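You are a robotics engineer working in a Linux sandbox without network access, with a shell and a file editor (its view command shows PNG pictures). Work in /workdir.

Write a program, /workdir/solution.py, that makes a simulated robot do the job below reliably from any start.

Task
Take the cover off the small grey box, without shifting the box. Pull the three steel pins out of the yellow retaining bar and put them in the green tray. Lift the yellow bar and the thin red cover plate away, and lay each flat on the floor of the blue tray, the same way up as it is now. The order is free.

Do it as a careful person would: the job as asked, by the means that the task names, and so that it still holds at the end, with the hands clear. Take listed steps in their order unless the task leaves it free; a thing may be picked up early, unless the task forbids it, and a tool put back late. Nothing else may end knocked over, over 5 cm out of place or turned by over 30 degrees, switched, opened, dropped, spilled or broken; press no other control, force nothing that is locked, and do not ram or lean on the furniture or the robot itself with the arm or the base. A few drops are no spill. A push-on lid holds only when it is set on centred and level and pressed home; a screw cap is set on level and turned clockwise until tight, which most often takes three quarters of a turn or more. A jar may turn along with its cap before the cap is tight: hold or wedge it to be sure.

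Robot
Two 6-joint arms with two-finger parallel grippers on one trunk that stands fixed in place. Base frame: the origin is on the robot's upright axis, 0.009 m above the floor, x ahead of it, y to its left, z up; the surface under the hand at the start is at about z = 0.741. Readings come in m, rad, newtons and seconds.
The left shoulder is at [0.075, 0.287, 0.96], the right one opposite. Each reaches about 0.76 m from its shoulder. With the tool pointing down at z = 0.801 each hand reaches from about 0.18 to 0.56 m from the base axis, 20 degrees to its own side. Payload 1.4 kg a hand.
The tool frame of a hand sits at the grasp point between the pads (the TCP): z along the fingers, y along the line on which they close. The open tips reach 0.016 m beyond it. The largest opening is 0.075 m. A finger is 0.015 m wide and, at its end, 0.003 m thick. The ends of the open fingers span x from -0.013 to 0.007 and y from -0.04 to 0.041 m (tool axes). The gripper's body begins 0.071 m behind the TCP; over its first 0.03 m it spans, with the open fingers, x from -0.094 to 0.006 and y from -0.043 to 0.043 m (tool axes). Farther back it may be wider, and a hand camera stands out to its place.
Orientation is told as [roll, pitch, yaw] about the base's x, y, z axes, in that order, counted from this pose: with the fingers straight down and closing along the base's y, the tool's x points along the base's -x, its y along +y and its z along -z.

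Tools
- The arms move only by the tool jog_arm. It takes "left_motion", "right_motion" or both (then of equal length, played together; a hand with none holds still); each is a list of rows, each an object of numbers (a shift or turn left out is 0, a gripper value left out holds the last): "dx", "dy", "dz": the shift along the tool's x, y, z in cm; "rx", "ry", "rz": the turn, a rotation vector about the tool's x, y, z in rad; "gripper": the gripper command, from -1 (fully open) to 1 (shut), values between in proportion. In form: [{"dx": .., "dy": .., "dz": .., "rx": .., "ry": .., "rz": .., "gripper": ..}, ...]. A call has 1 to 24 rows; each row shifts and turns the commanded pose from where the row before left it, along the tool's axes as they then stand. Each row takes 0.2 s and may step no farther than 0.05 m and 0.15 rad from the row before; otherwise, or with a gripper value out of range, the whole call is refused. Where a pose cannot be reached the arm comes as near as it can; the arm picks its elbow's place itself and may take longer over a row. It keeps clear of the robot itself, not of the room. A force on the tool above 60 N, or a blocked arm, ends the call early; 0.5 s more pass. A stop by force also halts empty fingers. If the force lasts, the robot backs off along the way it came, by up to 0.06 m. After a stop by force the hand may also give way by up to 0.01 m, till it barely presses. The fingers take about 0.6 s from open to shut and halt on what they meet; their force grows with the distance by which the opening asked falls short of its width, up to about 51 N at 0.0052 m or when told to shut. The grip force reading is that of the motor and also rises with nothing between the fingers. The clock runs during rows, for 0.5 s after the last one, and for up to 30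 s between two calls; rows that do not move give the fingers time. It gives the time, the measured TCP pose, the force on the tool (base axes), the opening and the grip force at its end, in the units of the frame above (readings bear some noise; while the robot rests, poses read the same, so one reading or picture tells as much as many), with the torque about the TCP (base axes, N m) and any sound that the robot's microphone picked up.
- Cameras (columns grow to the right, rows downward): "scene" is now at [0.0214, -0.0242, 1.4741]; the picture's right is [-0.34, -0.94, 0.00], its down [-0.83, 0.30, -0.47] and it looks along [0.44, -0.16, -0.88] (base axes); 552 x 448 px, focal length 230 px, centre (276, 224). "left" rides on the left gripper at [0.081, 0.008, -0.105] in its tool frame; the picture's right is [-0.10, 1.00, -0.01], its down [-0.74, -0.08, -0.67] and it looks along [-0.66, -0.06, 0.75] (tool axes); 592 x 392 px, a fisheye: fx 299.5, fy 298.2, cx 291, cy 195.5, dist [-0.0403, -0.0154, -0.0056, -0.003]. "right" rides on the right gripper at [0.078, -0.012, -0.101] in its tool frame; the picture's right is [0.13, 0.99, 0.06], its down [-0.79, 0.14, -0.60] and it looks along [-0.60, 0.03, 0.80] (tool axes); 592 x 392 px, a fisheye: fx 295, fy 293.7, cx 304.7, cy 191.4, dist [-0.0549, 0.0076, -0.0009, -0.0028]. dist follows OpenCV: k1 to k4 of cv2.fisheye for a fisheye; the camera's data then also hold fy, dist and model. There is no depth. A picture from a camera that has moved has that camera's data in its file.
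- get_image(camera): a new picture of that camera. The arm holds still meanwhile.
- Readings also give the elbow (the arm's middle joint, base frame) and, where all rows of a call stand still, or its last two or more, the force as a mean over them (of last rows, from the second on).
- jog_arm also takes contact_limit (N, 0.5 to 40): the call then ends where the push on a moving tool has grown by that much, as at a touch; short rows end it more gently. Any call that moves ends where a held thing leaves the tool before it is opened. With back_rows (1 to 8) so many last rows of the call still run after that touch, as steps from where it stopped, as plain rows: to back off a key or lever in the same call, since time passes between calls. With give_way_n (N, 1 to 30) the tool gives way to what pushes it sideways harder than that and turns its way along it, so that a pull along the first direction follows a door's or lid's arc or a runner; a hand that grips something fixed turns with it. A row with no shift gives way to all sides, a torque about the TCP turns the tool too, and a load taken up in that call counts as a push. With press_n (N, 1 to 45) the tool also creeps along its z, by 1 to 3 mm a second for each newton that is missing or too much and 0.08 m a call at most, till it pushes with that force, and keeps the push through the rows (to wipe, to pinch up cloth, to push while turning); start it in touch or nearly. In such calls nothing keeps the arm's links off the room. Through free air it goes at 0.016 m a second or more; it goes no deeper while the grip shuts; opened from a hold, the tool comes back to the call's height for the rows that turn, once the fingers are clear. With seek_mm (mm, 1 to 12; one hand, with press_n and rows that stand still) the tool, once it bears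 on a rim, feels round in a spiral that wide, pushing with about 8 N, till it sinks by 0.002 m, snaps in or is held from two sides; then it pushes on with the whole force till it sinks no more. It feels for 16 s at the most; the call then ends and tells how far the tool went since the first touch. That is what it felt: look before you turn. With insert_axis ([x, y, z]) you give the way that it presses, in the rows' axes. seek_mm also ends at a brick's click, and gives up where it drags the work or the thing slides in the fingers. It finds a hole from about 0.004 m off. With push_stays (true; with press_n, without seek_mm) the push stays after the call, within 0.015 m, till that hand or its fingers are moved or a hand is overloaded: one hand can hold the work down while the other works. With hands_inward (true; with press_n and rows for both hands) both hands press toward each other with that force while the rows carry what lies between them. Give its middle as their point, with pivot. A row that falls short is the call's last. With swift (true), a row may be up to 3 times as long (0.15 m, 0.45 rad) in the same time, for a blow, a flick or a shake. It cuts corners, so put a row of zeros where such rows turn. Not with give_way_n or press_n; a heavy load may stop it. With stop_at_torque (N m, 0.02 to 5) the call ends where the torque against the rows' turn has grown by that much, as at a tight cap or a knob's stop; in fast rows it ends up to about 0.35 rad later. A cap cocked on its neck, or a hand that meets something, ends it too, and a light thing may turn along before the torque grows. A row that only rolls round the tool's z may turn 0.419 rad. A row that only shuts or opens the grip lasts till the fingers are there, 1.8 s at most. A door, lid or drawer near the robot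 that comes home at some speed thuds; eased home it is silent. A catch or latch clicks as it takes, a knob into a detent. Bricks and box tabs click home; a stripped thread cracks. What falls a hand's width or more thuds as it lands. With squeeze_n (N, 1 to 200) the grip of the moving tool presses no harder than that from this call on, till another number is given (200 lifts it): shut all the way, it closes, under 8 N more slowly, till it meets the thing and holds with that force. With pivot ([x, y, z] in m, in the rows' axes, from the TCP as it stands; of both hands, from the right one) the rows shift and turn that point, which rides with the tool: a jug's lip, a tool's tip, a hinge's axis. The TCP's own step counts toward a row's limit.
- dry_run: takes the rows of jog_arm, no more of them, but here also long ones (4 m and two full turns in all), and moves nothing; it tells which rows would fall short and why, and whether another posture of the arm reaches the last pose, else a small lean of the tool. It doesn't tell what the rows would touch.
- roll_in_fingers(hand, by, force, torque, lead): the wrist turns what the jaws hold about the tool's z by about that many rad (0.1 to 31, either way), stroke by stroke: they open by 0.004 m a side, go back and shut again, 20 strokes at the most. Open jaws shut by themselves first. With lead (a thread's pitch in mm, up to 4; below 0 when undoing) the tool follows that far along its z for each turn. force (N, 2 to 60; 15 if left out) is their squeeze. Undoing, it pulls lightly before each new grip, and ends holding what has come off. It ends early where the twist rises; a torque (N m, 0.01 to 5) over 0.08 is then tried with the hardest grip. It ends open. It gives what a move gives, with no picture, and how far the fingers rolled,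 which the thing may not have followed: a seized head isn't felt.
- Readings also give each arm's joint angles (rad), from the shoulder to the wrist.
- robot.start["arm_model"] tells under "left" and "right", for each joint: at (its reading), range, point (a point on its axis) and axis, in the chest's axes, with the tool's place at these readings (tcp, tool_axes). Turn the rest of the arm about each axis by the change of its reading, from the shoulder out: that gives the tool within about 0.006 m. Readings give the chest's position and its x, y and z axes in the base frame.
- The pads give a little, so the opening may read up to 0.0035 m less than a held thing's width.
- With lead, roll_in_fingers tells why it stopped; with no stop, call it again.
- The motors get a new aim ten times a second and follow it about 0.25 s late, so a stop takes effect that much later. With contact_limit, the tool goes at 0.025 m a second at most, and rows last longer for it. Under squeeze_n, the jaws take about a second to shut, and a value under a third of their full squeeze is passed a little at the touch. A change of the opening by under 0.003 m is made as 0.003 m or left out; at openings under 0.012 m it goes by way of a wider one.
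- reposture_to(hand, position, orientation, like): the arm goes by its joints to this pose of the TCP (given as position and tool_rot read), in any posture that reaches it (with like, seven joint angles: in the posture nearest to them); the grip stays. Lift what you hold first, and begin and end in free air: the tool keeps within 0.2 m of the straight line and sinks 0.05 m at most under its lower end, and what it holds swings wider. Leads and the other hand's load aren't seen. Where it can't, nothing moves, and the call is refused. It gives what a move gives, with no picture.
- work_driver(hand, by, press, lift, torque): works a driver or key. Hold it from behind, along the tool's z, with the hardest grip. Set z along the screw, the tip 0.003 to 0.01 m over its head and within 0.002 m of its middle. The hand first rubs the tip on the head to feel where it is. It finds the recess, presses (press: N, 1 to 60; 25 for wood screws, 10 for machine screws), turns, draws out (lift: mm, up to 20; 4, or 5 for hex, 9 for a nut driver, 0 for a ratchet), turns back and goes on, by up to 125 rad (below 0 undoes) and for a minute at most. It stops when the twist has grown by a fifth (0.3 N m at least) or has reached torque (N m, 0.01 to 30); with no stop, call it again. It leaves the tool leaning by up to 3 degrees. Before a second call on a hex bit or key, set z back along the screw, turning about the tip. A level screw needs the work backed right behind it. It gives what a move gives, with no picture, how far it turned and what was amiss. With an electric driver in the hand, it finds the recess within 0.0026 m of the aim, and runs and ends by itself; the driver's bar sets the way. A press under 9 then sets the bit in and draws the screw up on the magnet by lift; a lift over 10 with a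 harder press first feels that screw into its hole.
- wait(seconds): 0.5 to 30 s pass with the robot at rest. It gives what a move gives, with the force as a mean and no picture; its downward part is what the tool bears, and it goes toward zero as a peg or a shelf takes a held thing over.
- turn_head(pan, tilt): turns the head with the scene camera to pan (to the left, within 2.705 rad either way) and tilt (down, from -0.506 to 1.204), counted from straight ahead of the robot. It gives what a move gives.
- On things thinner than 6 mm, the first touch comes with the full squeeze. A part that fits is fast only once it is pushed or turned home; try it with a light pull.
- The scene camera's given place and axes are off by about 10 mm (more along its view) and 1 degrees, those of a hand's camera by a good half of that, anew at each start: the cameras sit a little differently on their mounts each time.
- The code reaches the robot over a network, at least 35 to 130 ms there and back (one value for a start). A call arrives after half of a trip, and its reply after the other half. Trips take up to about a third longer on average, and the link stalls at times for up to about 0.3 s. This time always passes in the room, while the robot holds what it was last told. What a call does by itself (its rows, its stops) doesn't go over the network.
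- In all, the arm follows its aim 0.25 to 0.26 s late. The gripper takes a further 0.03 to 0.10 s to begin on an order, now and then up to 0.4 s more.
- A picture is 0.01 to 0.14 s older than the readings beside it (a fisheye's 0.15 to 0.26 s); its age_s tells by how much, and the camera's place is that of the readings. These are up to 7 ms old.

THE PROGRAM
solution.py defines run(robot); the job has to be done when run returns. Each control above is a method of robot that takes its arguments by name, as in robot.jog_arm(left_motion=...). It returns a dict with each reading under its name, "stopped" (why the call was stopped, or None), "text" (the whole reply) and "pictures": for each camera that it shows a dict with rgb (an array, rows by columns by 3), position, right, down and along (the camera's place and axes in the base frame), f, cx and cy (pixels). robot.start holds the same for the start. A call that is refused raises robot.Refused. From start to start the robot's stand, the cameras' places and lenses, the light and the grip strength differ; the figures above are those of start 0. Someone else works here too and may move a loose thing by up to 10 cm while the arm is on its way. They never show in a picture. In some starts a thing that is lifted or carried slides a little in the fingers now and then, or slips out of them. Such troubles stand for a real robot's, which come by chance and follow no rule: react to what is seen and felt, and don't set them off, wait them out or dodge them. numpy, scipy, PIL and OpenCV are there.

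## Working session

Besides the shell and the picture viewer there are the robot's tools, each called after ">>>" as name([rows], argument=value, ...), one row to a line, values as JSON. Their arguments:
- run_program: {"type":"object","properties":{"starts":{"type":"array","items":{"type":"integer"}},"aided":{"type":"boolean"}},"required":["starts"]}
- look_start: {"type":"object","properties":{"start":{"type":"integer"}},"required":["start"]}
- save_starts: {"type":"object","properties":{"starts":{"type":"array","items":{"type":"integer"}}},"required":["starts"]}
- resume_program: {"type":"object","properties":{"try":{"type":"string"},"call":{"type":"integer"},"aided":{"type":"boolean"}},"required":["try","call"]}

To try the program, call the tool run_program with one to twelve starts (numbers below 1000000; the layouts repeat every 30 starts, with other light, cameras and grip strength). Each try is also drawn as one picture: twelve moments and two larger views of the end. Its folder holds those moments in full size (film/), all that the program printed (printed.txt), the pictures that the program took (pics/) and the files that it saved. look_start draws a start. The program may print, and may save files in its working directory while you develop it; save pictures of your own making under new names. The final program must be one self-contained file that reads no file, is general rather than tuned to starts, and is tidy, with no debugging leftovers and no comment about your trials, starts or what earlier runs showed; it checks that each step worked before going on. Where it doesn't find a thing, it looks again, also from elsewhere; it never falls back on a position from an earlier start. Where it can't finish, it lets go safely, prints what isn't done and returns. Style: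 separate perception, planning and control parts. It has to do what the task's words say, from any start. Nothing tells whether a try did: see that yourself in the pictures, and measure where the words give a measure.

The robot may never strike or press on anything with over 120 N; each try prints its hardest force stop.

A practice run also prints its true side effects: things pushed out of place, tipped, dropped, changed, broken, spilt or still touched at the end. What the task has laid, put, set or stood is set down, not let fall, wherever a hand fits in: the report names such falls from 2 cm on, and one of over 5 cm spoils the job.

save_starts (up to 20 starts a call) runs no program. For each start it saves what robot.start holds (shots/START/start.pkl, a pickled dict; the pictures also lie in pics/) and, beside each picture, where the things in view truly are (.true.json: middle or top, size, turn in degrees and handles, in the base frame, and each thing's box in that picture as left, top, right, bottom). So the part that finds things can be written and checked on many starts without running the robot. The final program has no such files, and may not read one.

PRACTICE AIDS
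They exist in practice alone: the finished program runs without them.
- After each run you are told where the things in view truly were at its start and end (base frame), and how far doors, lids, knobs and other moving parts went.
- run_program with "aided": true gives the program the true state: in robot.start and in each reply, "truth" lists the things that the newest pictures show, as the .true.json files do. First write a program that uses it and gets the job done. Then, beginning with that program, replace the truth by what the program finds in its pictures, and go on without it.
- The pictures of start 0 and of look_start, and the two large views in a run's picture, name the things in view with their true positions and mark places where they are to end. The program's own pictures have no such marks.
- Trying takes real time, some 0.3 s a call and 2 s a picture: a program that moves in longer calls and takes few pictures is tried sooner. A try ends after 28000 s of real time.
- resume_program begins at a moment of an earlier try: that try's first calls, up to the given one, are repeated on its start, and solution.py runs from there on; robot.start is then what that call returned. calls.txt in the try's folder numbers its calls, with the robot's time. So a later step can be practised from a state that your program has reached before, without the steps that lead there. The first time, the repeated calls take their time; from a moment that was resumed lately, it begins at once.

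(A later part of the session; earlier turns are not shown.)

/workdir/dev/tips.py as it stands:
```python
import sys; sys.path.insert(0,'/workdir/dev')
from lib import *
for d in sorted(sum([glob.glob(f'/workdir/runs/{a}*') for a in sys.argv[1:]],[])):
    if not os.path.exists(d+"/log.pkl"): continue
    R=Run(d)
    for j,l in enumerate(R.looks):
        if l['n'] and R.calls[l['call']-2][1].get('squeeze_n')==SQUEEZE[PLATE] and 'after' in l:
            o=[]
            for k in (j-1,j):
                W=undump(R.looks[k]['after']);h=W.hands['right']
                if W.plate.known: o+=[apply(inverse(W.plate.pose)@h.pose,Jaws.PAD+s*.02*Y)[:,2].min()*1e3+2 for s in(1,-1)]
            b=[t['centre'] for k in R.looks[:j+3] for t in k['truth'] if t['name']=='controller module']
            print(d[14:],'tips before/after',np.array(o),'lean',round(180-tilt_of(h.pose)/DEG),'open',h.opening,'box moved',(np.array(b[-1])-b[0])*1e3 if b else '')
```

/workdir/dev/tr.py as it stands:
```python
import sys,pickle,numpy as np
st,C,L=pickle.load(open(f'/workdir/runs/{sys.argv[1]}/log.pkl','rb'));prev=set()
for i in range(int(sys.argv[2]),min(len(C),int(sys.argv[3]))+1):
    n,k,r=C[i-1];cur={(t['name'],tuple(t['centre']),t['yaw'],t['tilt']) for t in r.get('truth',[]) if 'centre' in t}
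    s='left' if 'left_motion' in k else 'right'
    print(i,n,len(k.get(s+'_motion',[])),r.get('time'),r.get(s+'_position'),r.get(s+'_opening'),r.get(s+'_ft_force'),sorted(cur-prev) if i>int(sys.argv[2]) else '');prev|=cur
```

```bash
cd /workdir && OMP_NUM_THREADS=1 python3 dev/tips.py 017 | sed 's/tips before.after//; s/box moved//'; sed -n '/252 t423/,$p' runs/017_start33/log.txt | cut -c1-170; python3 dev/tr.py 017_start33 255 340 | grep -v '\[\]$' | cut -c1-250
```

```text
017_start29  [1.4 1.5 1.5 1.6] lean 35 open 0.0391  [0. 0. 0.]
017_start29  [0.9 1.  0.9 0.9] lean 35 open 0.0393  [0. 0. 0.]
017_start30  [1.5 1.6 1.7 1.7] lean 20 open 0.0392  [0. 0. 0.]
017_start30  [1.2 1.4 1.3 1.4] lean 20 open 0.0392  [0. 0. 0.]
017_start33  [0.9 0.9 0.8 0.8] lean 25 open 0.0391  [0. 0. 0.]
017_start33  [0.7 0.7 1.4 1.5] lean 22 open 0.0007  [0. 0. 0.]
017_start33  [0.5 0.3 4.5 3.5] lean 5 open 0.0  [0. 0. 0.]
017_start35  [1.9 2.  2.  2.1] lean 30 open 0.0391  [0. 0. 0.]
017_start35  [1.7 1.7 1.9 2. ] lean 30 open 0.0391  [0. 0. 0.]
017_start37  [1.1 1.2 2.6 2.7] lean 30 open 0.039  [0. 0. 0.]
017_start37  [1.  1.2 1.1 1.2] lean 30 open 0.039  [0. 0. 0.]
017_start37  [0.3 0.1 0.4 0.2] lean 29 open 0.0393  [0. 0. 0.]
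017_start38  [0.8 0.9 1.  1.1] lean 20 open 0.039  [0. 0. 0.]
017_start38  [1.5 1.7 1.7 2. ] lean 30 open 0.039  [0. 0. 0.]
017_start39  [1.3 1.3 1.3 1.3] lean 20 open 0.0391  [0. 0. 0.]
017_start39  [0.4 0.5 0.5 0.6] lean 20 open 0.0446  [0. 1. 0.]
017_start39  [1.4 1.4 1.8 1.8] lean 20 open 0.0391  [0. 1. 0.]
017_start39  [1.6 1.6 1.8 1.8] lean 20 open 0.0391  [0. 1. 0.]
017_start41  [1.3 1.4 1.3 1.3] lean 30 open 0.0391  [0. 0. 0.]
017_start41  [1.  1.  0.9 1. ] lean 30 open 0.0391  [0. 0. 0.]
[252 t423] look 62 ['search', 'look_at', 'look']  | gre:1.00/7 blu:1.00/192 gre:1.00/96 yel:0.98/136 pin1:- pin2:- pin3:-
[252 t423] LOCATE red plate [ 570.3 -154.6   17.9] yaw 40 tilt 5 sure 3.9 cpu 1.8 [([0.563, -0.148, 0.763], -140.0, 5)]
[252 t423] plan_pick red plate right cost 3.54 w 40/60 lean 21/25 head 41/40 grip [-2.   0.  16.7] spot [36. 36. -1.] yaw 0 tilt 0 q3 1.13/0.91 cpu 0.1
[256 t433] look 63 ['pick', 'approach', 'look']  | gre:1.00/38 blu:1.00/139 gre:0.84/198 red:1.00/128 yel:1.00/166 pin1:0.91/11 pin2:0.92/25 pin3:0.90/48
[261 t440] look 64 ['pick', 'approach', 'look']  | gre:1.00/16 blu:1.00/139 gre:0.88/195 red:1.00/136 yel:1.00/168 pin1:- pin2:0.77/13 pin3:0.85/39
[270 t452] look 65 ['pick', 'approach', 'look']  | gre:1.00/13 blu:1.00/138 gre:0.88/192 red:1.00/138 yel:0.99/168 pin1:- pin2:0.54/13 pin3:0.92/39
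[271 t457] shut [(0.0007, 0.1)]
[272 t457] SHIFTED ['red plate'] 456 537
[272 t457] SHIFTED ['yellow bar'] 456 545
[272 t457] look 66 ['take', 'pick', 'look'] MISSING red plate | gre:1.00/14 blu:1.00/125 gre:0.88/220 red:0.23/120 yel:1.00/168 pin1:- pin2:0.69/13 pin3:0.92/39
[272 t457] PRINT Trouble: the fingers have no good hold on the red plate
[282 t475] SHIFTED ['red plate'] 539 578
[282 t475] look 67 ['confirm', 'look_at', 'look'] MISSING red plate | gre:1.00/67 blu:0.99/147 gre:0.88/159 red:0.26/88 yel:1.00/138 pin1:- pin2:0.94/52 pin3:-
[285 t480] SHIFTED ['red plate'] 641 705
[285 t480] look 68 ['confirm', 'look_at', 'look'] MISSING red plate | gre:0.99/92 blu:1.00/150 gre:0.93/140 red:0.00/88 yel:1.00/152 pin1:0.91/46 pin2:0.91/43 pin3:0.88/4
[288 t487] SHIFTED ['red plate'] 451 487
[288 t487] look 69 ['confirm', 'look_at', 'look'] MISSING red plate | gre:1.00/23 blu:1.00/197 gre:1.00/104 red:0.27/88 yel:1.00/127 pin1:- pin2:- pin3:-
[291 t493] look 70 ['search', 'look_at', 'look']  | gre:1.00/75 blu:1.00/206 gre:0.93/130 yel:1.00/138 pin1:0.93/40 pin2:0.79/38 pin3:0.83/36
[294 t498] look 71 ['search', 'look_at', 'look']  | gre:1.00/40 blu:1.00/170 gre:0.94/158 yel:1.00/138 pin1:- pin2:1.00/14 pin3:-
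[297 t503] look 72 ['search', 'look_at', 'look']  | gre:- blu:0.99/164 gre:1.00/88 yel:1.00/138 pin1:- pin2:- pin3:-
[297 t503] LOCATE red plate [ 571.8 -160.     9.4] yaw -139 tilt 15 sure 2.6 cpu 2.0 [([0.568, -0.151, 0.75], -140.0, 0)]
[300 t511] look 73 ['search', 'look_at', 'look']  | gre:0.96/82 blu:1.00/163 gre:0.92/131 yel:0.99/142 pin1:0.95/42 pin2:0.79/38 pin3:0.85/40
[304 t518] look 74 ['search', 'look_at', 'look']  | gre:1.00/53 blu:0.99/151 gre:0.82/148 yel:1.00/142 pin1:- pin2:0.90/52 pin3:-
[307 t523] look 75 ['search', 'look_at', 'look']  | gre:- blu:1.00/193 gre:1.00/94 yel:1.00/136 pin1:- pin2:- pin3:-
[307 t523] LOCATE red plate [ 572.2 -159.7    8.9] yaw 41 tilt 16 sure 2.7 cpu 2.0 [([0.568, -0.151, 0.75], -140.0, 0)]
[307 t523] plan_pick red plate right cost 5.02 w 60/68 lean 1/15 head 131/130 grip [ 0.   9.4 15.2] spot [30. 42. -1.] yaw 0 tilt 0 q3 0.75/0.75 cpu 0.2
[312 t536] look 76 ['pick', 'approach', 'look']  | gre:- blu:1.00/143 gre:0.98/43 red:0.85/81 yel:1.00/110 pin1:- pin2:- pin3:-
[318 t544] look 77 ['pick', 'approach', 'look']  | gre:- blu:0.99/135 gre:1.00/46 red:0.95/73 yel:1.00/117 pin1:- pin2:- pin3:-
[329 t560] look 78 ['pick', 'approach', 'look']  | gre:- blu:1.00/136 gre:1.00/42 red:0.84/89 yel:0.99/113 pin1:- pin2:- pin3:-
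[332 t563] look 79 ['pick', 'approach', 'look']  | gre:- blu:1.00/134 gre:1.00/46 red:0.87/84 yel:1.00/116 pin1:- pin2:- pin3:-
[333 t568] shut [(0.0, 0.0)]
[334 t568] look 80 ['take', 'pick', 'look']  | gre:- blu:1.00/147 gre:- red:0.65/108 yel:1.00/117 pin1:- pin2:- pin3:-
[334 t568] PRINT Trouble: the fingers have no good hold on the red plate
[345 t590] look 81 ['confirm', 'look_at', 'look']  | gre:1.00/57 blu:0.99/149 gre:0.87/156 red:0.98/55 yel:1.00/139 pin1:- pin2:0.92/52 pin3:-
[349 t597] look 82 ['confirm', 'look_at', 'look']  | gre:1.00/164 blu:1.00/24 gre:0.89/133 red:1.00/9 yel:- pin1:0.72/75 pin2:0.70/63 pin3:0.58/69
[352 t605] PRINT Done: the pins are in the green tray, and the bar and the plate lie flat in the blue tray.
[352 t605] cpu 45.203139338
255 wait 0 433.0 [0.561, -0.1494, 0.7902] 0.06 [-2.9, -0.9, -1.1] 
256 get_image 0 None None None None [('dowel pin', (0.384, 0.008, 0.766), -139.0, 0)]
271 jog_arm 3 457.0 [0.5627, -0.1477, 0.7778] 0.0007 [-1.8, 0.1, -0.9] [('blank plate', (0.568, -0.151, 0.75), -140.0, 0), ('dowel pin holder', (0.592, -0.2, 0.756), 177.0, 0)]
333 jog_arm 3 568.5 [0.5699, -0.1484, 0.7671] 0.0 [-0.4, -0.4, -0.6] [('blank plate', (0.567, -0.152, 0.75), -140.0, 0), ('dowel pin holder', (0.592, -0.2, 0.756), 178.0, 0)]
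```

```bash
cd /workdir && ls && cat build.sh && wc -l src/*.py && ls dev runs | tail -60
```

```text
__pycache__
build.sh
dev
list.txt
mont.py
pics
runs
shots
solution.py
src
start0
t_f.py
t_fi.py
t_fi2.py
t_fi3.py
t_k.py
t_k2.py
t_list.py
t_list2.py
t_list3.py
t_m.py
t_p1.py
t_plan.py
t_v1.py
t_v2.py
v
#!/bin/sh
cd /workdir; cat src/*.py > solution.py; [ "$1" = dev ] && cat dev/rec.py $2 >> solution.py; python3 -m py_compile solution.py && wc -l solution.py
  199 src/0_geometry.py
  137 src/1_shapes.py
  628 src/2_perception.py
  278 src/3_planning.py
  131 src/4_control.py
  304 src/5_task.py
 1677 total
009_start5
009_start6
009_start7
009_start8
009_start9
010_start2
011_start10
011_start7
012_start10
012_start13
012_start3
012_start7
013_start14
013_start15
013_start16
013_start17
013_start18
013_start19
013_start20
013_start21
013_start22
013_start23
013_start24
013_start25
014_start0
014_start1
014_start10
014_start11
014_start12
014_start13
014_start2
014_start3
014_start5
014_start7
014_start8
014_start9
015_start0
015_start16
015_start4
015_start6
016_start1
016_start10
016_start12
016_start15
016_start2
016_start20
016_start23
016_start24
016_start26
016_start27
016_start28
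016_start29
017_start29
017_start30
017_start33
017_start35
017_start37
017_start38
017_start39
017_start41
```

```bash
cd /workdir && for f in $(ls src/*.py | head -3); do echo "#### $f"; cat $f; done
```

```text
#### src/0_geometry.py
"""Take the pins, the retaining bar and the cover plate off the grey box.

Perception fits the outlines of the known parts to every picture; one Kalman
filter holds the parts' poses together with the errors of the arms and cameras.
Planning picks grasps, set-down spots and paths that are within reach and clear
of everything.  Control steers the soft joints there.  The job repeats "look,
move the next part, check" until every part is seen where it belongs.

Poses are 4x4 matrices in metres, in the base frame lowered to the table top.
"""
from collections import Counter, namedtuple
from contextlib import suppress

import cv2
import numpy as np
from scipy.spatial.transform import Rotation

# --------------------------------------------------------------------------
# Geometry
# --------------------------------------------------------------------------

MM = 0.001
DEG = np.pi / 180
X, Y, Z = np.eye(3)
TABLE_GUESS = 0.75 * Z  # the cameras find how far the robot stands off this
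TOOL_DOWN = np.diag([-1.0, 1.0, -1.0])


def norm(v):
    return np.linalg.norm(v, axis=-1)


def unit(v):
    return v / (norm(v)[..., None] + 1e-12)


def dot(a, b):
    return (a * b).sum(-1)


def times(matrix, v):
    return (matrix @ np.asarray(v)[..., None])[..., 0]


def rotation(vector):
    vector = np.asarray(vector, float)
    return Rotation.from_rotvec(vector.reshape(-1, 3)).as_matrix().reshape(vector.shape + (3,))


def turn(axis, angle):
    return rotation(np.asarray(angle)[..., None] * axis)


def angle_about(axis, a, b):
    """The turn about the axis that takes direction a to direction b."""
    return np.arctan2(dot(np.cross(a, b), axis), dot(a, b) - dot(a, axis) * dot(b, axis))


def frame(position=(0, 0, 0), axes=np.eye(3)):
    position = np.asarray(position, float)
    pose = np.zeros(np.broadcast_shapes(position.shape[:-1], axes.shape[:-2]) + (4, 4))
    pose[..., :3, :3], pose[..., :3, 3], pose[..., 3, 3] = axes, position, 1
    return pose


def origin(pose):
    return pose[..., :3, 3]


def axes_of(pose):
    return pose[..., :3, :3]


def yaw_of(pose):
    return np.arctan2(pose[..., 1, 0], pose[..., 0, 0])


def tilt_of(pose):
    return np.arccos(np.clip(pose[..., 2, 2], -1, 1))


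def inverse(pose):
    back = axes_of(pose).swapaxes(-1, -2)
    return frame(-times(back, origin(pose)), back)


def apply(pose, points):
    return np.asarray(points) @ axes_of(pose).swapaxes(-1, -2) + origin(pose)[..., None, :]


def shifted(pose, shift):
    return frame(origin(pose) + shift, axes_of(pose))


def raised(pose, height):
    return shifted(pose, np.asarray(height)[..., None] * Z)


def half_turned(pose, axis):
    return pose @ frame(axes=turn(axis, np.pi))


def nudged(pose, change):
    """The pose shifted by change[:3] and turned about its own origin by change[3:]."""
    return frame(origin(pose) + change[..., :3], rotation(change[..., 3:]) @ axes_of(pose))


def difference(goal, pose):
    """The nudge that takes the pose to the goal."""
    relative = axes_of(goal) @ axes_of(pose).swapaxes(-1, -2)
    vector = Rotation.from_matrix(relative.reshape(-1, 3, 3)).as_rotvec()
    return np.concatenate([origin(goal) - origin(pose), vector.reshape(relative.shape[:-1])], -1)


def line(start, goal, step, turn_step=0.1):
    """Evenly spaced poses after the start, up to and including the goal."""
    change = difference(goal, start)
    count = int(max(norm(change[:3]) / step, norm(change[3:]) / turn_step)) + 1
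    return nudged(start, np.arange(1, count + 1)[:, None] / count * change)


def polyline(corners, step):
    return np.concatenate([line(a, b, step) for a, b in zip(corners, corners[1:])])


def grid(*values):
    """Every combination of the values, one to a row."""
    return np.stack(np.meshgrid(*values, indexing="ij"), -1).reshape(-1, len(values))


def in_work_area(points):
    """Whether points lie in front of the robot and not far beyond its reach."""
    return (points[..., 0] > 0.2) & (np.abs(points[..., 1]) < 0.5) & (norm(points) < 0.9)


def hand_axes(heading, lean):
    """Tool axes with level jaws and the fingers leaning from straight down toward a heading."""
    return turn(Z, heading) @ turn(-Y, lean) @ TOOL_DOWN


class Kinematics:
    """One arm: a base yaw, three parallel pitch joints and two wrist axes that cross."""

    def __init__(self, start, side):
        model = start["arm_model"][side]
        used = [i for i, axis in enumerate(model["axis"]) if any(axis)]
        chest = np.array(start["chest position"]) - TABLE_GUESS
        self.home, self.limits, points, axes = (
            np.array(model[key], float)[used] for key in ("at", "range", "point", "axis"))
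        self.points, self.axes = points + chest, unit(axes)
        tool_axes = Rotation.from_matrix(np.transpose(model["tool_axes"])).as_matrix()
        self.tool = frame(model["tcp"] + chest, tool_axes)
        self.shoulder = self.points[0]

    def forward(self, q):
        """The tool's pose, a point on each joint's axis, and those axes."""
        carried, points, axes = np.broadcast_to(np.eye(4), q.shape[:-1] + (4, 4)), [], []
        for i, (point, axis) in enumerate(zip(self.points, self.axes)):
            points.append(times(axes_of(carried), point) + origin(carried))
            axes.append(times(axes_of(carried), axis))
            swing = turn(axis, q[..., i] - self.home[i])
            carried = carried @ frame(point - times(swing, point), swing)
        return carried @ self.tool, np.stack(points, -2), np.stack(axes, -2)

    def jacobian(self, q):
        pose, points, axes = self.forward(q)
        shifts = np.cross(axes, origin(pose)[..., None, :] - points)
        return np.concatenate([shifts, axes], -1).swapaxes(-1, -2)

    def solve(self, pose):
        """Joint angles for the pose; beyond reach they are those of the stretched arm."""
        p, (yaw_axis, pitch_axis, _, _, side_axis, roll_axis) = self.points, self.axes
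        crossing = p[5] + roll_axis * dot(p[4] - p[5], roll_axis)
        moved = pose @ inverse(self.tool)
        wrist = times(axes_of(moved), crossing) + origin(moved) - p[0]
        yaw = angle_about(yaw_axis, crossing - p[0], wrist)
        unturn = turn(yaw_axis, -yaw)
        rest = unturn @ axes_of(moved)
        pointing = times(rest, roll_axis)
        side = np.arccos(dot(pitch_axis, roll_axis)) - np.arccos(np.clip(dot(pitch_axis, pointing), -1, 1))
        side = side * np.sign(dot(pitch_axis, np.cross(side_axis, roll_axis)))
        pitch = angle_about(pitch_axis, times(turn(side_axis, side), roll_axis), pointing)
        roll = angle_about(roll_axis, pitch_axis @ rest, times(turn(side_axis, -side), pitch_axis))

        upper, fore = p[2] - p[1], p[3] - p[2]
        reach = times(unturn, wrist) + p[0] - p[1] - times(turn(pitch_axis, pitch), crossing - p[3])
        cosine = (dot(reach, reach) - upper @ upper - fore @ fore) / (2 * norm(upper) * norm(fore))
        bend = angle_about(pitch_axis, upper, fore)
        elbow = np.sign(bend) * np.arccos(np.clip(cosine, -1, 1)) - bend
        lift = angle_about(pitch_axis, upper + times(turn(pitch_axis, elbow), fore), reach)
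        q = self.home + np.stack([yaw, lift, elbow, pitch - lift - elbow, side, roll], -1)
        return (q + np.pi) % (2 * np.pi) - np.pi

    def slack(self, q):
        """The least angle left to a joint limit or to a nearly straight elbow."""
        to_limits = np.minimum(q - self.limits[:, 0], self.limits[:, 1] - q).min(-1)
        return np.minimum(to_limits, (q[..., 2] - 0.3) / 4)


#### src/1_shapes.py
# --------------------------------------------------------------------------
# Shapes
# --------------------------------------------------------------------------

Outline = namedtuple("Outline", "points normals tangents edges")


def joined(pieces):
    """One outline from straight or curved pieces of (points, normals, tangents)."""
    columns = zip(*((*np.broadcast_arrays(*piece), np.full(len(piece[0]), i)) for i, piece in enumerate(pieces)))
    return Outline(*map(np.concatenate, columns))


def spread(half, step):
    count = int(np.clip(2 * half / step, 1, 60))
    return ((np.arange(count) + 0.5) / count * 2 - 1)[:, None] * half


class Block:
    """A box with rounded edges, its long side along x."""

    def __init__(self, size, bevel):
        self.half, self.bevel = np.array(size) * MM / 2, bevel * MM
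        self.boxes = [(np.zeros(3), self.half)]

    def outline(self, eye, step):
        core, pieces = self.half - self.bevel, []
        for along, a, b in ((X, Y, Z), (Y, Z, X), (Z, X, Y)):
            for first, second in ((a, b), (a, -b), (-a, b), (-a, -b)):
                middle = (first + second) * core
                normal = unit(np.cross(along, eye - middle))
                normal *= np.sign(normal @ (first + second))
                if normal @ first >= 0 and normal @ second >= 0:
                    pieces.append((middle + self.bevel * normal + spread(core @ along, step) * along, normal, along))
        return joined(pieces)

    def straights(self, eyes):
        return zip((X, Y, Z), self.half)

    def farthest(self, directions):
        return np.sign(directions) * self.half

    def sketch(self, eyes):
        """A few points of the outline and their outward normals, for many eyes at once."""
        points, normals = [], []
        for along, half in self.straights(eyes):
            for normal in unit(np.cross(along, [eyes, -eyes])):
                for shift in spread(half, self.half.max() / 3):
                    points.append(self.farthest(normal) + shift * along)
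                    normals.append(normal)
        return np.stack(points, 1), np.stack(normals, 1)

    def rim(self):
        """Points along all edges."""
        points = grid(*(np.linspace(-h, h, int(h / (9 * MM)) + 2) for h in self.half))
        return points[np.isclose(np.abs(points), self.half).sum(1) > 1]


class Tray(Block):
    WALL, FLOOR, LABEL = 5 * MM, 4 * MM, 42 * MM

    def __init__(self, size):
        super().__init__(size, 1)
        self.inside = self.half[:2] - self.WALL
        self.boxes = []
        for side, thickness in ((X, self.WALL), (-X, self.WALL), (Y, self.WALL), (-Y, self.WALL), (-Z, self.FLOOR)):
            self.boxes.append((side * (self.half - thickness / 2), np.where(side, thickness / 2, self.half)))

    def outline(self, eye, step):
        """The outline without the middles of the lower edges, which a label may cover."""
        whole = super().outline(eye, step)
        low = whole.points[:, 2] < self.bevel - self.half[2]
        keep = ~low | (np.abs(dot(whole.points, whole.tangents)) > self.LABEL)
        return Outline(*(column[keep] for column in whole))


class Rod(Block):
    """A chamfered cylinder along z."""

    def outline(self, eye, step):
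        radius, length = self.half[0], self.half[2] - self.bevel
        facing, width = np.arctan2(eye[1], eye[0]), np.arccos(min(1, radius / norm(eye[:2])))
        pieces = []
        for sign in (-1, 1):
            normal = turn(Z, facing + sign * width) @ X
            pieces.append((radius * normal + spread(length, step) * Z, normal, Z))
            in_view = sign * eye[2] > length
            span = np.pi - width if in_view else width
            out = turn(Z, facing + np.pi * in_view + spread(span, step / radius)[:, 0]) @ X
            points, tangents = radius * out + sign * length * Z, np.cross(Z, out)
            normals = unit(np.cross(tangents, eye - points))
            pieces.append((points, normals * np.sign(dot(normals, out + sign * Z))[:, None], tangents))
        return joined(pieces)

    def straights(self, eyes):
        return zip((unit(np.cross(Z, eyes)), Z), self.half[1:])

    def farthest(self, directions):
        return (unit(directions * (X + Y)) + np.sign(directions) * Z) * self.half


class Jaws:
    """Both fingers at some opening, in the tool frame."""

    WIDEST = 75 * MM
    # One finger's rim as the hand camera sees it, with y counted from the pad.
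    RIM = MM * np.array([
        [-38.7, 1.76, -25.25], [-27.39, 1.01, -12.53], [-15.98, 0.25, 0.27], [-3.35, 0.35, 14.86],
        [7.11, 0.3, 14.62], [8.59, 1.73, 13.54], [8.12, 2.95, 13.32], [8.27, 7.36, -11.94],
        [8.54, 7.8, -14.35], [8.59, 15.18, -32.06], [8.64, 20.61, -45.08]])
    ROOT = MM * np.array([[9, 25, -55], [9, 26, -75], [-30, 26, -100], [-70, 3, -100], [-70, 3, -60]])
    PAD = MM * np.array([(x, 0, 16 - up) for up in range(25) for x in range(-25, 8) if x > -2.6 - 0.88 * up])

    def __init__(self, opening):
        finger = np.vstack([self.RIM, self.ROOT]) + opening / 2 * Y
        self.fingers = [finger, finger * [1, -1, 1]]

    def outline(self, eye, step):
        pieces = []
        for finger, sign in zip(self.fingers, (1, -1)):
            for a, b in zip(finger, finger[1:len(self.RIM)]):
                normal = sign * unit(np.cross(eye - a, b - a))
                points = (a + b) / 2 + spread(norm(b - a) / 2, min(step, norm(b - a) / 3.5)) * unit(b - a)
                pieces.append((points, normal, unit(b - a)))
        return joined(pieces)


BOX = Block((100, 45, 60), 3)
PLATE = Block((60, 40, 4), 0.5)
BAR = Block((137, 25, 16), 1)
PIN = Rod((10, 10, 36), 0.5)
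GREEN_TRAY = Tray((150, 100, 25))
BLUE_TRAY = Tray((160, 150, 14))
PIN_SEATS = MM * np.array([[-56, 0, 14], [56, 0, 14], [0, 0, 14]])  # in the bar's frame
BAR_SEAM = -3 * MM  # the height of a dark line round the bar


#### src/2_perception.py
# --------------------------------------------------------------------------
# Perception
# --------------------------------------------------------------------------

LEAST_CONTRAST = {"blue": 0.15, "green": 0.08, "yellow": 0.15, "red": 0.25, "dark": 0.25, "grey": 0.08}


def upright(shift, yaw):
    """Spread of a pose that rests on a known level surface."""
    return np.array([shift, shift, 0.1 * MM, 0.1 * DEG, 0.1 * DEG, yaw])


def anyhow(shift, angle):
    return np.repeat([shift, angle], 3)


CREEPING = np.array([0.15 * MM, 0.15 * MM, 0, 0, 0, 0.1 * DEG])  # between two pictures, at rest
SLIDING = np.array([1.5 * MM, 0.3 * MM, 1.5 * MM, 0.7 * DEG, 2 * DEG, 0.7 * DEG])  # and in the fingers


def wrench(points, normals, pivot, axes=np.eye(3)):
    """How far each point moves along its normal for a nudge about the pivot, given in these axes."""
    return np.hstack([normals @ axes, np.cross(points - pivot, normals) @ axes])


class Belief:
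    """Mean and covariance of everything that is estimated."""

    def __init__(self):
        self.mean, self.cov = np.zeros(0), np.zeros((0, 0))

    def add(self, sigma):
        slot = slice(len(self.mean), len(self.mean) + len(sigma))
        self.mean, self.cov = np.pad(self.mean, (0, len(sigma))), np.pad(self.cov, (0, len(sigma)))
        self.loosen(slot, sigma)
        return slot

    def snapshot(self):
        return self.mean.copy(), self.cov.copy()

    def restore(self, snapshot):
        self.mean, self.cov = map(np.copy, snapshot)
< truncated lines 382-712 >
..., axes_of(poses[hand]))
        for mover, sign in ((link, 1), (hand, -1)):
            if mover and link is not hand:
                rows[:, mover.slot] = sign * wrench(points, outward, origin(poses[mover])) @ mover.error_model(mover.reading)
        rows *= np.abs(scale[visible, None])
        reach = np.clip(3 * np.sqrt(dot(rows @ self.belief.cov, rows)), 3, limit)
        return Match(rows, *view.find_edges(colour, pixels, normals, reach), outline.edges[visible], pixels)

    def fit(self, view, targets, limits=(40, 20, 10, 5, 3, 3)):
        """Update the belief from the targets' outlines; tells how well the picture supports each."""
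        belief, prior = self.belief, self.belief.mean.copy()
        for limit in limits:
            poses = {body: body.pose for body in [*self.things, *self.hands.values()]}
            poses.update({view: self.eye(view), None: np.eye(4)})
            matches = {t: m for t in targets if (m := self.match(view, t, poses, limit))}
            step = np.zeros_like(prior)
            for width in np.geomspace(limit / 1.5, max(0.7, limit / 8), 4):
                information, pull = np.zeros_like(belief.cov), np.zeros_like(prior)
                for target, m in matches.items():
                    weight = 0.15 if getattr(target, "colour", "") == "grey" else 1
                    more, extra = robust_normal_equations(m, m.offsets - m.rows @ step, width, weight)
                    information += more
                    pull += extra
                cov = belief.sharpened(information)
                step = prior - belief.mean + cov @ (pull + information @ (belief.mean - prior))
            belief.mean += step
        belief.cov = cov
        return {t: Support(np.mean((m.trust > 0) & (np.abs(m.offsets - m.rows @ step) < 1.5)), len(m.trust))
                for t, m in matches.items()}

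    def fit_all(self, view, prior, loosened=None):
        """Fit all things from a prior, leaving out those that do not show; counts the points that agree."""
        self.support, targets = {}, self.things
        while True:
            self.belief.restore(prior)
            if loosened:
                self.belief.loosen(*loosened)
            support = self.fit(view, targets)
            self.support.update(support)
            absent = [t for t in support if self.is_missing(t)]
            if not absent:
                return sum(s.share * s.count for s in support.values())
            targets.remove(min(absent, key=support.get))

    def track(self, view):
        """Follow all things in the picture; where one fits badly, try whether it or the hand has shifted."""
        for thing in self.things:
            self.belief.loosen(thing.slot, SLIDING if thing is self.load else CREEPING)
        prior = self.belief.snapshot()
        best = self.fit_all(view, prior), self.belief.snapshot(), self.support
        misfits = [t for t in self.things if t.colour != "grey" and self.is_missing(t, 0.7) and t not in self.stack[1:]]
        suspects = [(view.hand.play_slot, 5 * Hand.PLAY, None)] if misfits and view.hand else []
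        suspects += [(t.slot, 3 * SLIDING if t is self.load else upright(10 * MM, 5 * DEG), t) for t in misfits]
        for slot, sigma, thing in suspects:
            agreeing = self.fit_all(view, prior, (slot, sigma))
            if agreeing > best[0] + 25 and not self.is_missing(thing, 0.7):
                best = agreeing, self.belief.snapshot(), self.support
        self.belief.restore(best[1])
        self.support = best[2]

    def is_missing(self, thing, least=0.4):
        """Whether the thing should have shown in the latest picture, and did not."""
        share, count = self.support.get(thing, UNSEEN)
        return count >= 20 and share < least

    def is_seen(self, thing):
        share, count = self.support.get(thing, UNSEEN)
        return count >= 30 and share >= (0.55 if thing.shape is PIN else 0.65)

    def patches(self, view, colour, half, height, count=3):
        """Scores and level poses, at this height and within reach, of patches of the colour and half size."""
        cell, cells = 2.5 * MM, 480
        middle = np.array([0.5, 0, height])
        lattice = (np.dstack([*np.indices((cells, cells)), np.full((cells, cells), cells / 2)]) - cells / 2) * cell
        pixels = view.project(apply(inverse(self.eye(view)), lattice + middle))
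        seen = 1 - sample(view.hidden, pixels, 1)
        value = sample(view.maps[colour], pixels)
        layers = np.dstack([seen, seen * value, seen * value ** 2])
        long, wide = (2 * half[:2] / cell).round().astype(int)
        found = []
        for yaw in np.arange(0, 180, 5) * DEG:
            turned = sample(layers, (lattice @ turn(Z, yaw).T)[..., 1::-1] / cell + cells / 2, 0)

            def averages(rows, columns):
                sums = cv2.blur(turned, (columns | 1, rows | 1))
                return sums[..., 0], *(sums[..., k] / (sums[..., 0] + 1e-4) for k in (1, 2))

            share, inner, square = averages(long - 2, wide - 2)
            drops = []
            for axis, size, strip in ((0, long, averages(3, wide)), (1, wide, averages(long, 3))):
                for shift in (size // 2 + 5, -(size // 2 + 5)):
                    drops.append(np.where(np.roll(strip[0], shift, axis) > 0.2, inner - np.roll(strip[1], shift, axis), 0))
            score = np.mean(drops, 0) + np.min(drops, 0) - np.sqrt(np.maximum(square - inner ** 2, 0))
            score = np.where(share > 0.5, score, -1)
            peaks = np.argwhere((score == cv2.dilate(score, np.ones((15, 15)))) & (score > LEAST_CONTRAST[colour] / 2))
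            found += [(score[i, j], frame(turn(Z, yaw) @ lattice[i, j] + middle, turn(Z, yaw))) for i, j in peaks]
        best = []
        for score, pose in sorted(found, key=lambda entry: -entry[0]):
            apart = all(norm(origin(pose - other)) > 0.03 for _, other in best)
            if len(best) < count and apart and in_work_area(origin(pose)):
                best.append((score, pose))
        return best

    def find_level(self, view, thing, foot):
        """Search the whole picture for a coloured thing that stands level at this height."""
        before, sigma, found = self.belief.snapshot(), upright(25 * MM, 6 * DEG), []
        for score, pose in self.patches(view, thing.colour, thing.shape.half, foot + thing.shape.half[2]):
            thing.put(pose if pose[:3, 0] @ thing.last_pose[:3, 0] > 0 else half_turned(pose, Z), sigma)
            share, count = self.fit(view, [thing], (12, 6, 3, 3)).get(thing, UNSEEN)
            if count >= 12 and share >= 0.55:
                found.append((score * share, thing.pose))
            self.belief.restore(before)
        thing.put(max(found, key=lambda entry: entry[0])[1] if found else None, sigma)

    def find_stack(self, view):
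        """Find the top of the stack, and expect the rest of it underneath."""
        top, *rest = self.stack
        self.find_level(view, top, sum(2 * thing.shape.half[2] for thing in rest))
        for above, thing in zip(self.stack, rest if top.known else []):
            thing.put(raised(above.pose, -above.shape.half[2] - thing.shape.half[2]), upright(3 * MM, 2 * DEG))
            shared = np.eye(len(self.belief.mean))
            shared[thing.slot, top.slot] = np.eye(6)
            self.belief.cov = shared @ self.belief.cov @ shared.T


class Sight:
    """A picture, kept with where it was taken and how far it sees past the known things."""

    def __init__(self, world, view, sought):
        self.view, self.eye, self.colour = view, world.eye(view), sought.colour
        rays = view.rays() @ axes_of(self.eye).T
        depth, margin = free_range(world.things, origin(self.eye), rays) * (view.hidden == 0), 3
        if sought.shape is PIN:  # steel has no colour of its own: leave out other things and all that is black
            black = view.maps["dark"] > np.median(view.maps["dark"][depth > 0]) + 0.9
            depth, margin = depth * ~black * (origin(self.eye)[2] + depth * rays[..., 2] < 6 * MM), 7
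        self.depth = cv2.erode(np.float32(depth), np.ones((margin, margin)))

    def eye_in(self, poses):
        return origin(inverse(poses) @ self.eye)

    def read(self, colour, poses, points):
        """A colour map's values at points given in these poses, and whether the points are in sight."""
        points = apply(inverse(self.eye) @ poses, points)
        pixels = self.view.project(points)
        return sample(self.view.maps[colour], pixels), sample(self.depth, pixels, 0) > norm(points) - 4 * MM

    def score(self, shape, poses, reach):
        """How clearly the shape's outline shows at each pose; zero where it would be hidden."""
        points, normals = shape.sketch(self.eye_in(poses))
        inner, _ = self.read(self.colour, poses, points - reach * normals)
        outer, seen = self.read(self.colour, poses, points + reach * normals)
        drop = np.abs(inner - outer).max(-1) if self.colour == "grey" else inner - outer
        return np.mean(seen * (np.tanh(0.4 * drop / LEAST_CONTRAST[self.colour]) - 0.35), 1)

    def bar_marks(self, pose):
        """Positive if the bar's pockets or its seam show as this pose has them, negative if it is rolled over."""
        facing = unit(self.eye_in(pose))
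        if abs(pose[2, 2]) > 0.5:
            spots = grid(PIN_SEATS[:, 0], MM * np.array([-2, 0, 2]), [np.sign(facing[2]) * BAR.half[2]])
            beside = spots - np.where(spots * X > 0, 18 * MM, -18 * MM) * X
            (pocket, land), seen = self.read("dark", pose, np.array([spots, beside]))
            return facing[2] ** 3 * np.mean(seen.all(0) * (pocket - land - 0.2))
        heights = BAR_SEAM + MM * np.arange(-3, 4)
        spots = grid(MM * np.arange(-60, 61, 4), [np.sign(facing[1]) * BAR.half[1]], [*heights, *-heights])
        dark, seen = self.read("dark", pose, spots.reshape(-1, 2 * len(heights), 3))
        profiles = np.mean(dark * seen.all(1)[:, None], 0).reshape(2, -1)
        seam, mirrored = (profiles[:, 2:-2] - np.maximum(profiles[:, :-4], profiles[:, 4:])).max(1)
        return facing[1] ** 2 * (seam - mirrored)


class Search:
    """Finds a part in whatever pose it has fallen, by trying many poses against several sights."""

    def __init__(self, world, part, sights):
        self.world, self.part, self.shape, self.sights = world, part, part.shape, sights
        self.random = np.random.default_rng(0)

    def score(self, poses, reach):
        batches = np.array_split(poses, len(poses) // 20000 + 1)
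        return np.concatenate([np.mean([s.score(self.shape, b, reach) for s in self.sights], 0) for b in batches])

    def likely_places(self, near):
        """Points round a place; for a coloured part, those that show most of its colour."""
        places = near * (X + Y) + MM * self.random.uniform([-120, -120, 0], [120, 120, 80], (300, 400, 3))
        if self.shape is PIN:
            return places.reshape(-1, 3)
        votes = 0
        for sight in self.sights:
            value, seen = sight.read(self.part.colour, np.eye(4), places)
            votes += seen * np.tanh(0.25 * (value - np.median(value)) / LEAST_CONTRAST[self.part.colour])
        return np.repeat(places.reshape(-1, 3)[np.argsort(-votes, None)[:1500]], 10, 0)

    def refine(self, poses, level):
        """Let ever fewer of the best poses creep to better ones; gives the winner's score and pose."""
        half = self.shape.half
        scale = [1, 1, 0, 0, 0, 1 / half.max()] if level else [1, 1, 1, *(half @ half - half ** 2) ** -0.5]
        counts = (300, 200, 120, 80, 50, 30, 20, 10, 4, 1)
        for count, reach in zip(counts, np.geomspace(min(5 * MM, 0.4 * half[1]), 1.2 * MM, len(counts))):
            poses = poses[np.argsort(-self.score(poses, reach))[:count]]
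            for _ in range(2):
                size = count, max(20, 1000 // count), 6
                changes = reach * self.random.normal(size=size) * self.random.uniform(0, 1.5, size) * scale
                changes[:, 0] = 0
                tried = nudged(poses[:, None], changes) if level else poses[:, None] @ nudged(np.eye(4), changes)
                scores = self.score(tried.reshape(-1, 4, 4), reach).reshape(count, -1)
                poses = tried[np.arange(count), scores.argmax(1)]
        return scores.max(), poses[0]

    def right_way_up(self, pose):
        """The outline fits either way up: the bar has marks, and a fallen plate faces away from the box."""
        if self.shape is BAR:
            evidence = sum(sight.bar_marks(pose) for sight in self.sights)
        else:
            evidence = pose[:3, 2] @ (Z + 0.4 * unit(origin(pose) - origin(self.world.box.pose)))
        return pose if evidence > 0 else half_turned(pose, X)

    def locate(self, near):
        """The best pose near a place, its spread, and how surely it is the part (1 is enough)."""
        places = self.likely_places(near)
        roll, pitch, yaw = self.random.uniform(-1, 1, (3, len(places)))
        axes = turn(Z, np.pi * yaw) @ turn(X, np.pi / 2 * (roll > -0.5) * (self.shape is not PLATE))
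        heights = self.world.ground(places) + np.abs(axes[:, 2]) @ self.shape.half
        score, pose = self.refine(raised(frame(places * (X + Y), axes), heights), level=True)
        sigma = upright(2 * MM, 2 * DEG) + anyhow(0.5 * MM, 0.3 * DEG)
        if self.shape is PIN:
            return pose, sigma, score / 0.28
        axes = turn(Z, np.pi * yaw) @ turn(Y, 1.6 * pitch ** 3) @ turn(X, 1.6 * roll ** 3)
        leaning_score, leaning = self.refine(frame(places, axes), level=False)
        if score < 0.85 * leaning_score:
            score, pose, sigma = leaning_score, leaning, anyhow(2 * MM, 3 * DEG)
        return self.right_way_up(pose), sigma, score / 0.15


def hand_balls(hand, opening):
    """Centres (tool frame) and radii of balls that stand for the fingers, the gripper and its camera."""
    fingers = []
    for z in (14.8, 8, 0, -10, -22, -36, -52, -68):
        thickness = np.interp(z, [-55, -13, 14.8], [25, 7.5, 2.5])
        back, front = -3.4 - 0.88 * (14.8 - z), min(8.7, 7.1 + 0.3 * (14.8 - z))
        sides = opening / 2 / MM + np.array([0, thickness])
        fingers.append(grid([back, front], [*sides, *-sides], [z], [0]))
    body = grid([-75, -45, -15], [-45, -15, 15, 45], [-90], [26])
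    camera = (origin(hand.mount) - 10 * MM * axes_of(hand.mount)[:, 2]) / MM
    bracket = np.linspace([*camera, 28], [-20, 0, -140, 16], 4)
    balls = np.vstack([*fingers, body, bracket, [[-44, 0, -135, 40], [-44, 0, -175, 44]]]) * MM
    return balls[:, :3], balls[:, 3]


def arm_balls(hand):
    """Balls round the whole arm as it now stands."""
    joints = hand.kinematics.forward(hand.kinematics.solve(hand.reading))[1]
    links = np.linspace(joints[1:-1], joints[2:], 9).reshape(-1, 3)
    centres, radii = hand_balls(hand, hand.opening)
    return np.vstack([links, apply(hand.pose, centres)]), np.r_[np.full(len(links), 0.045), radii + 6 * MM]
```

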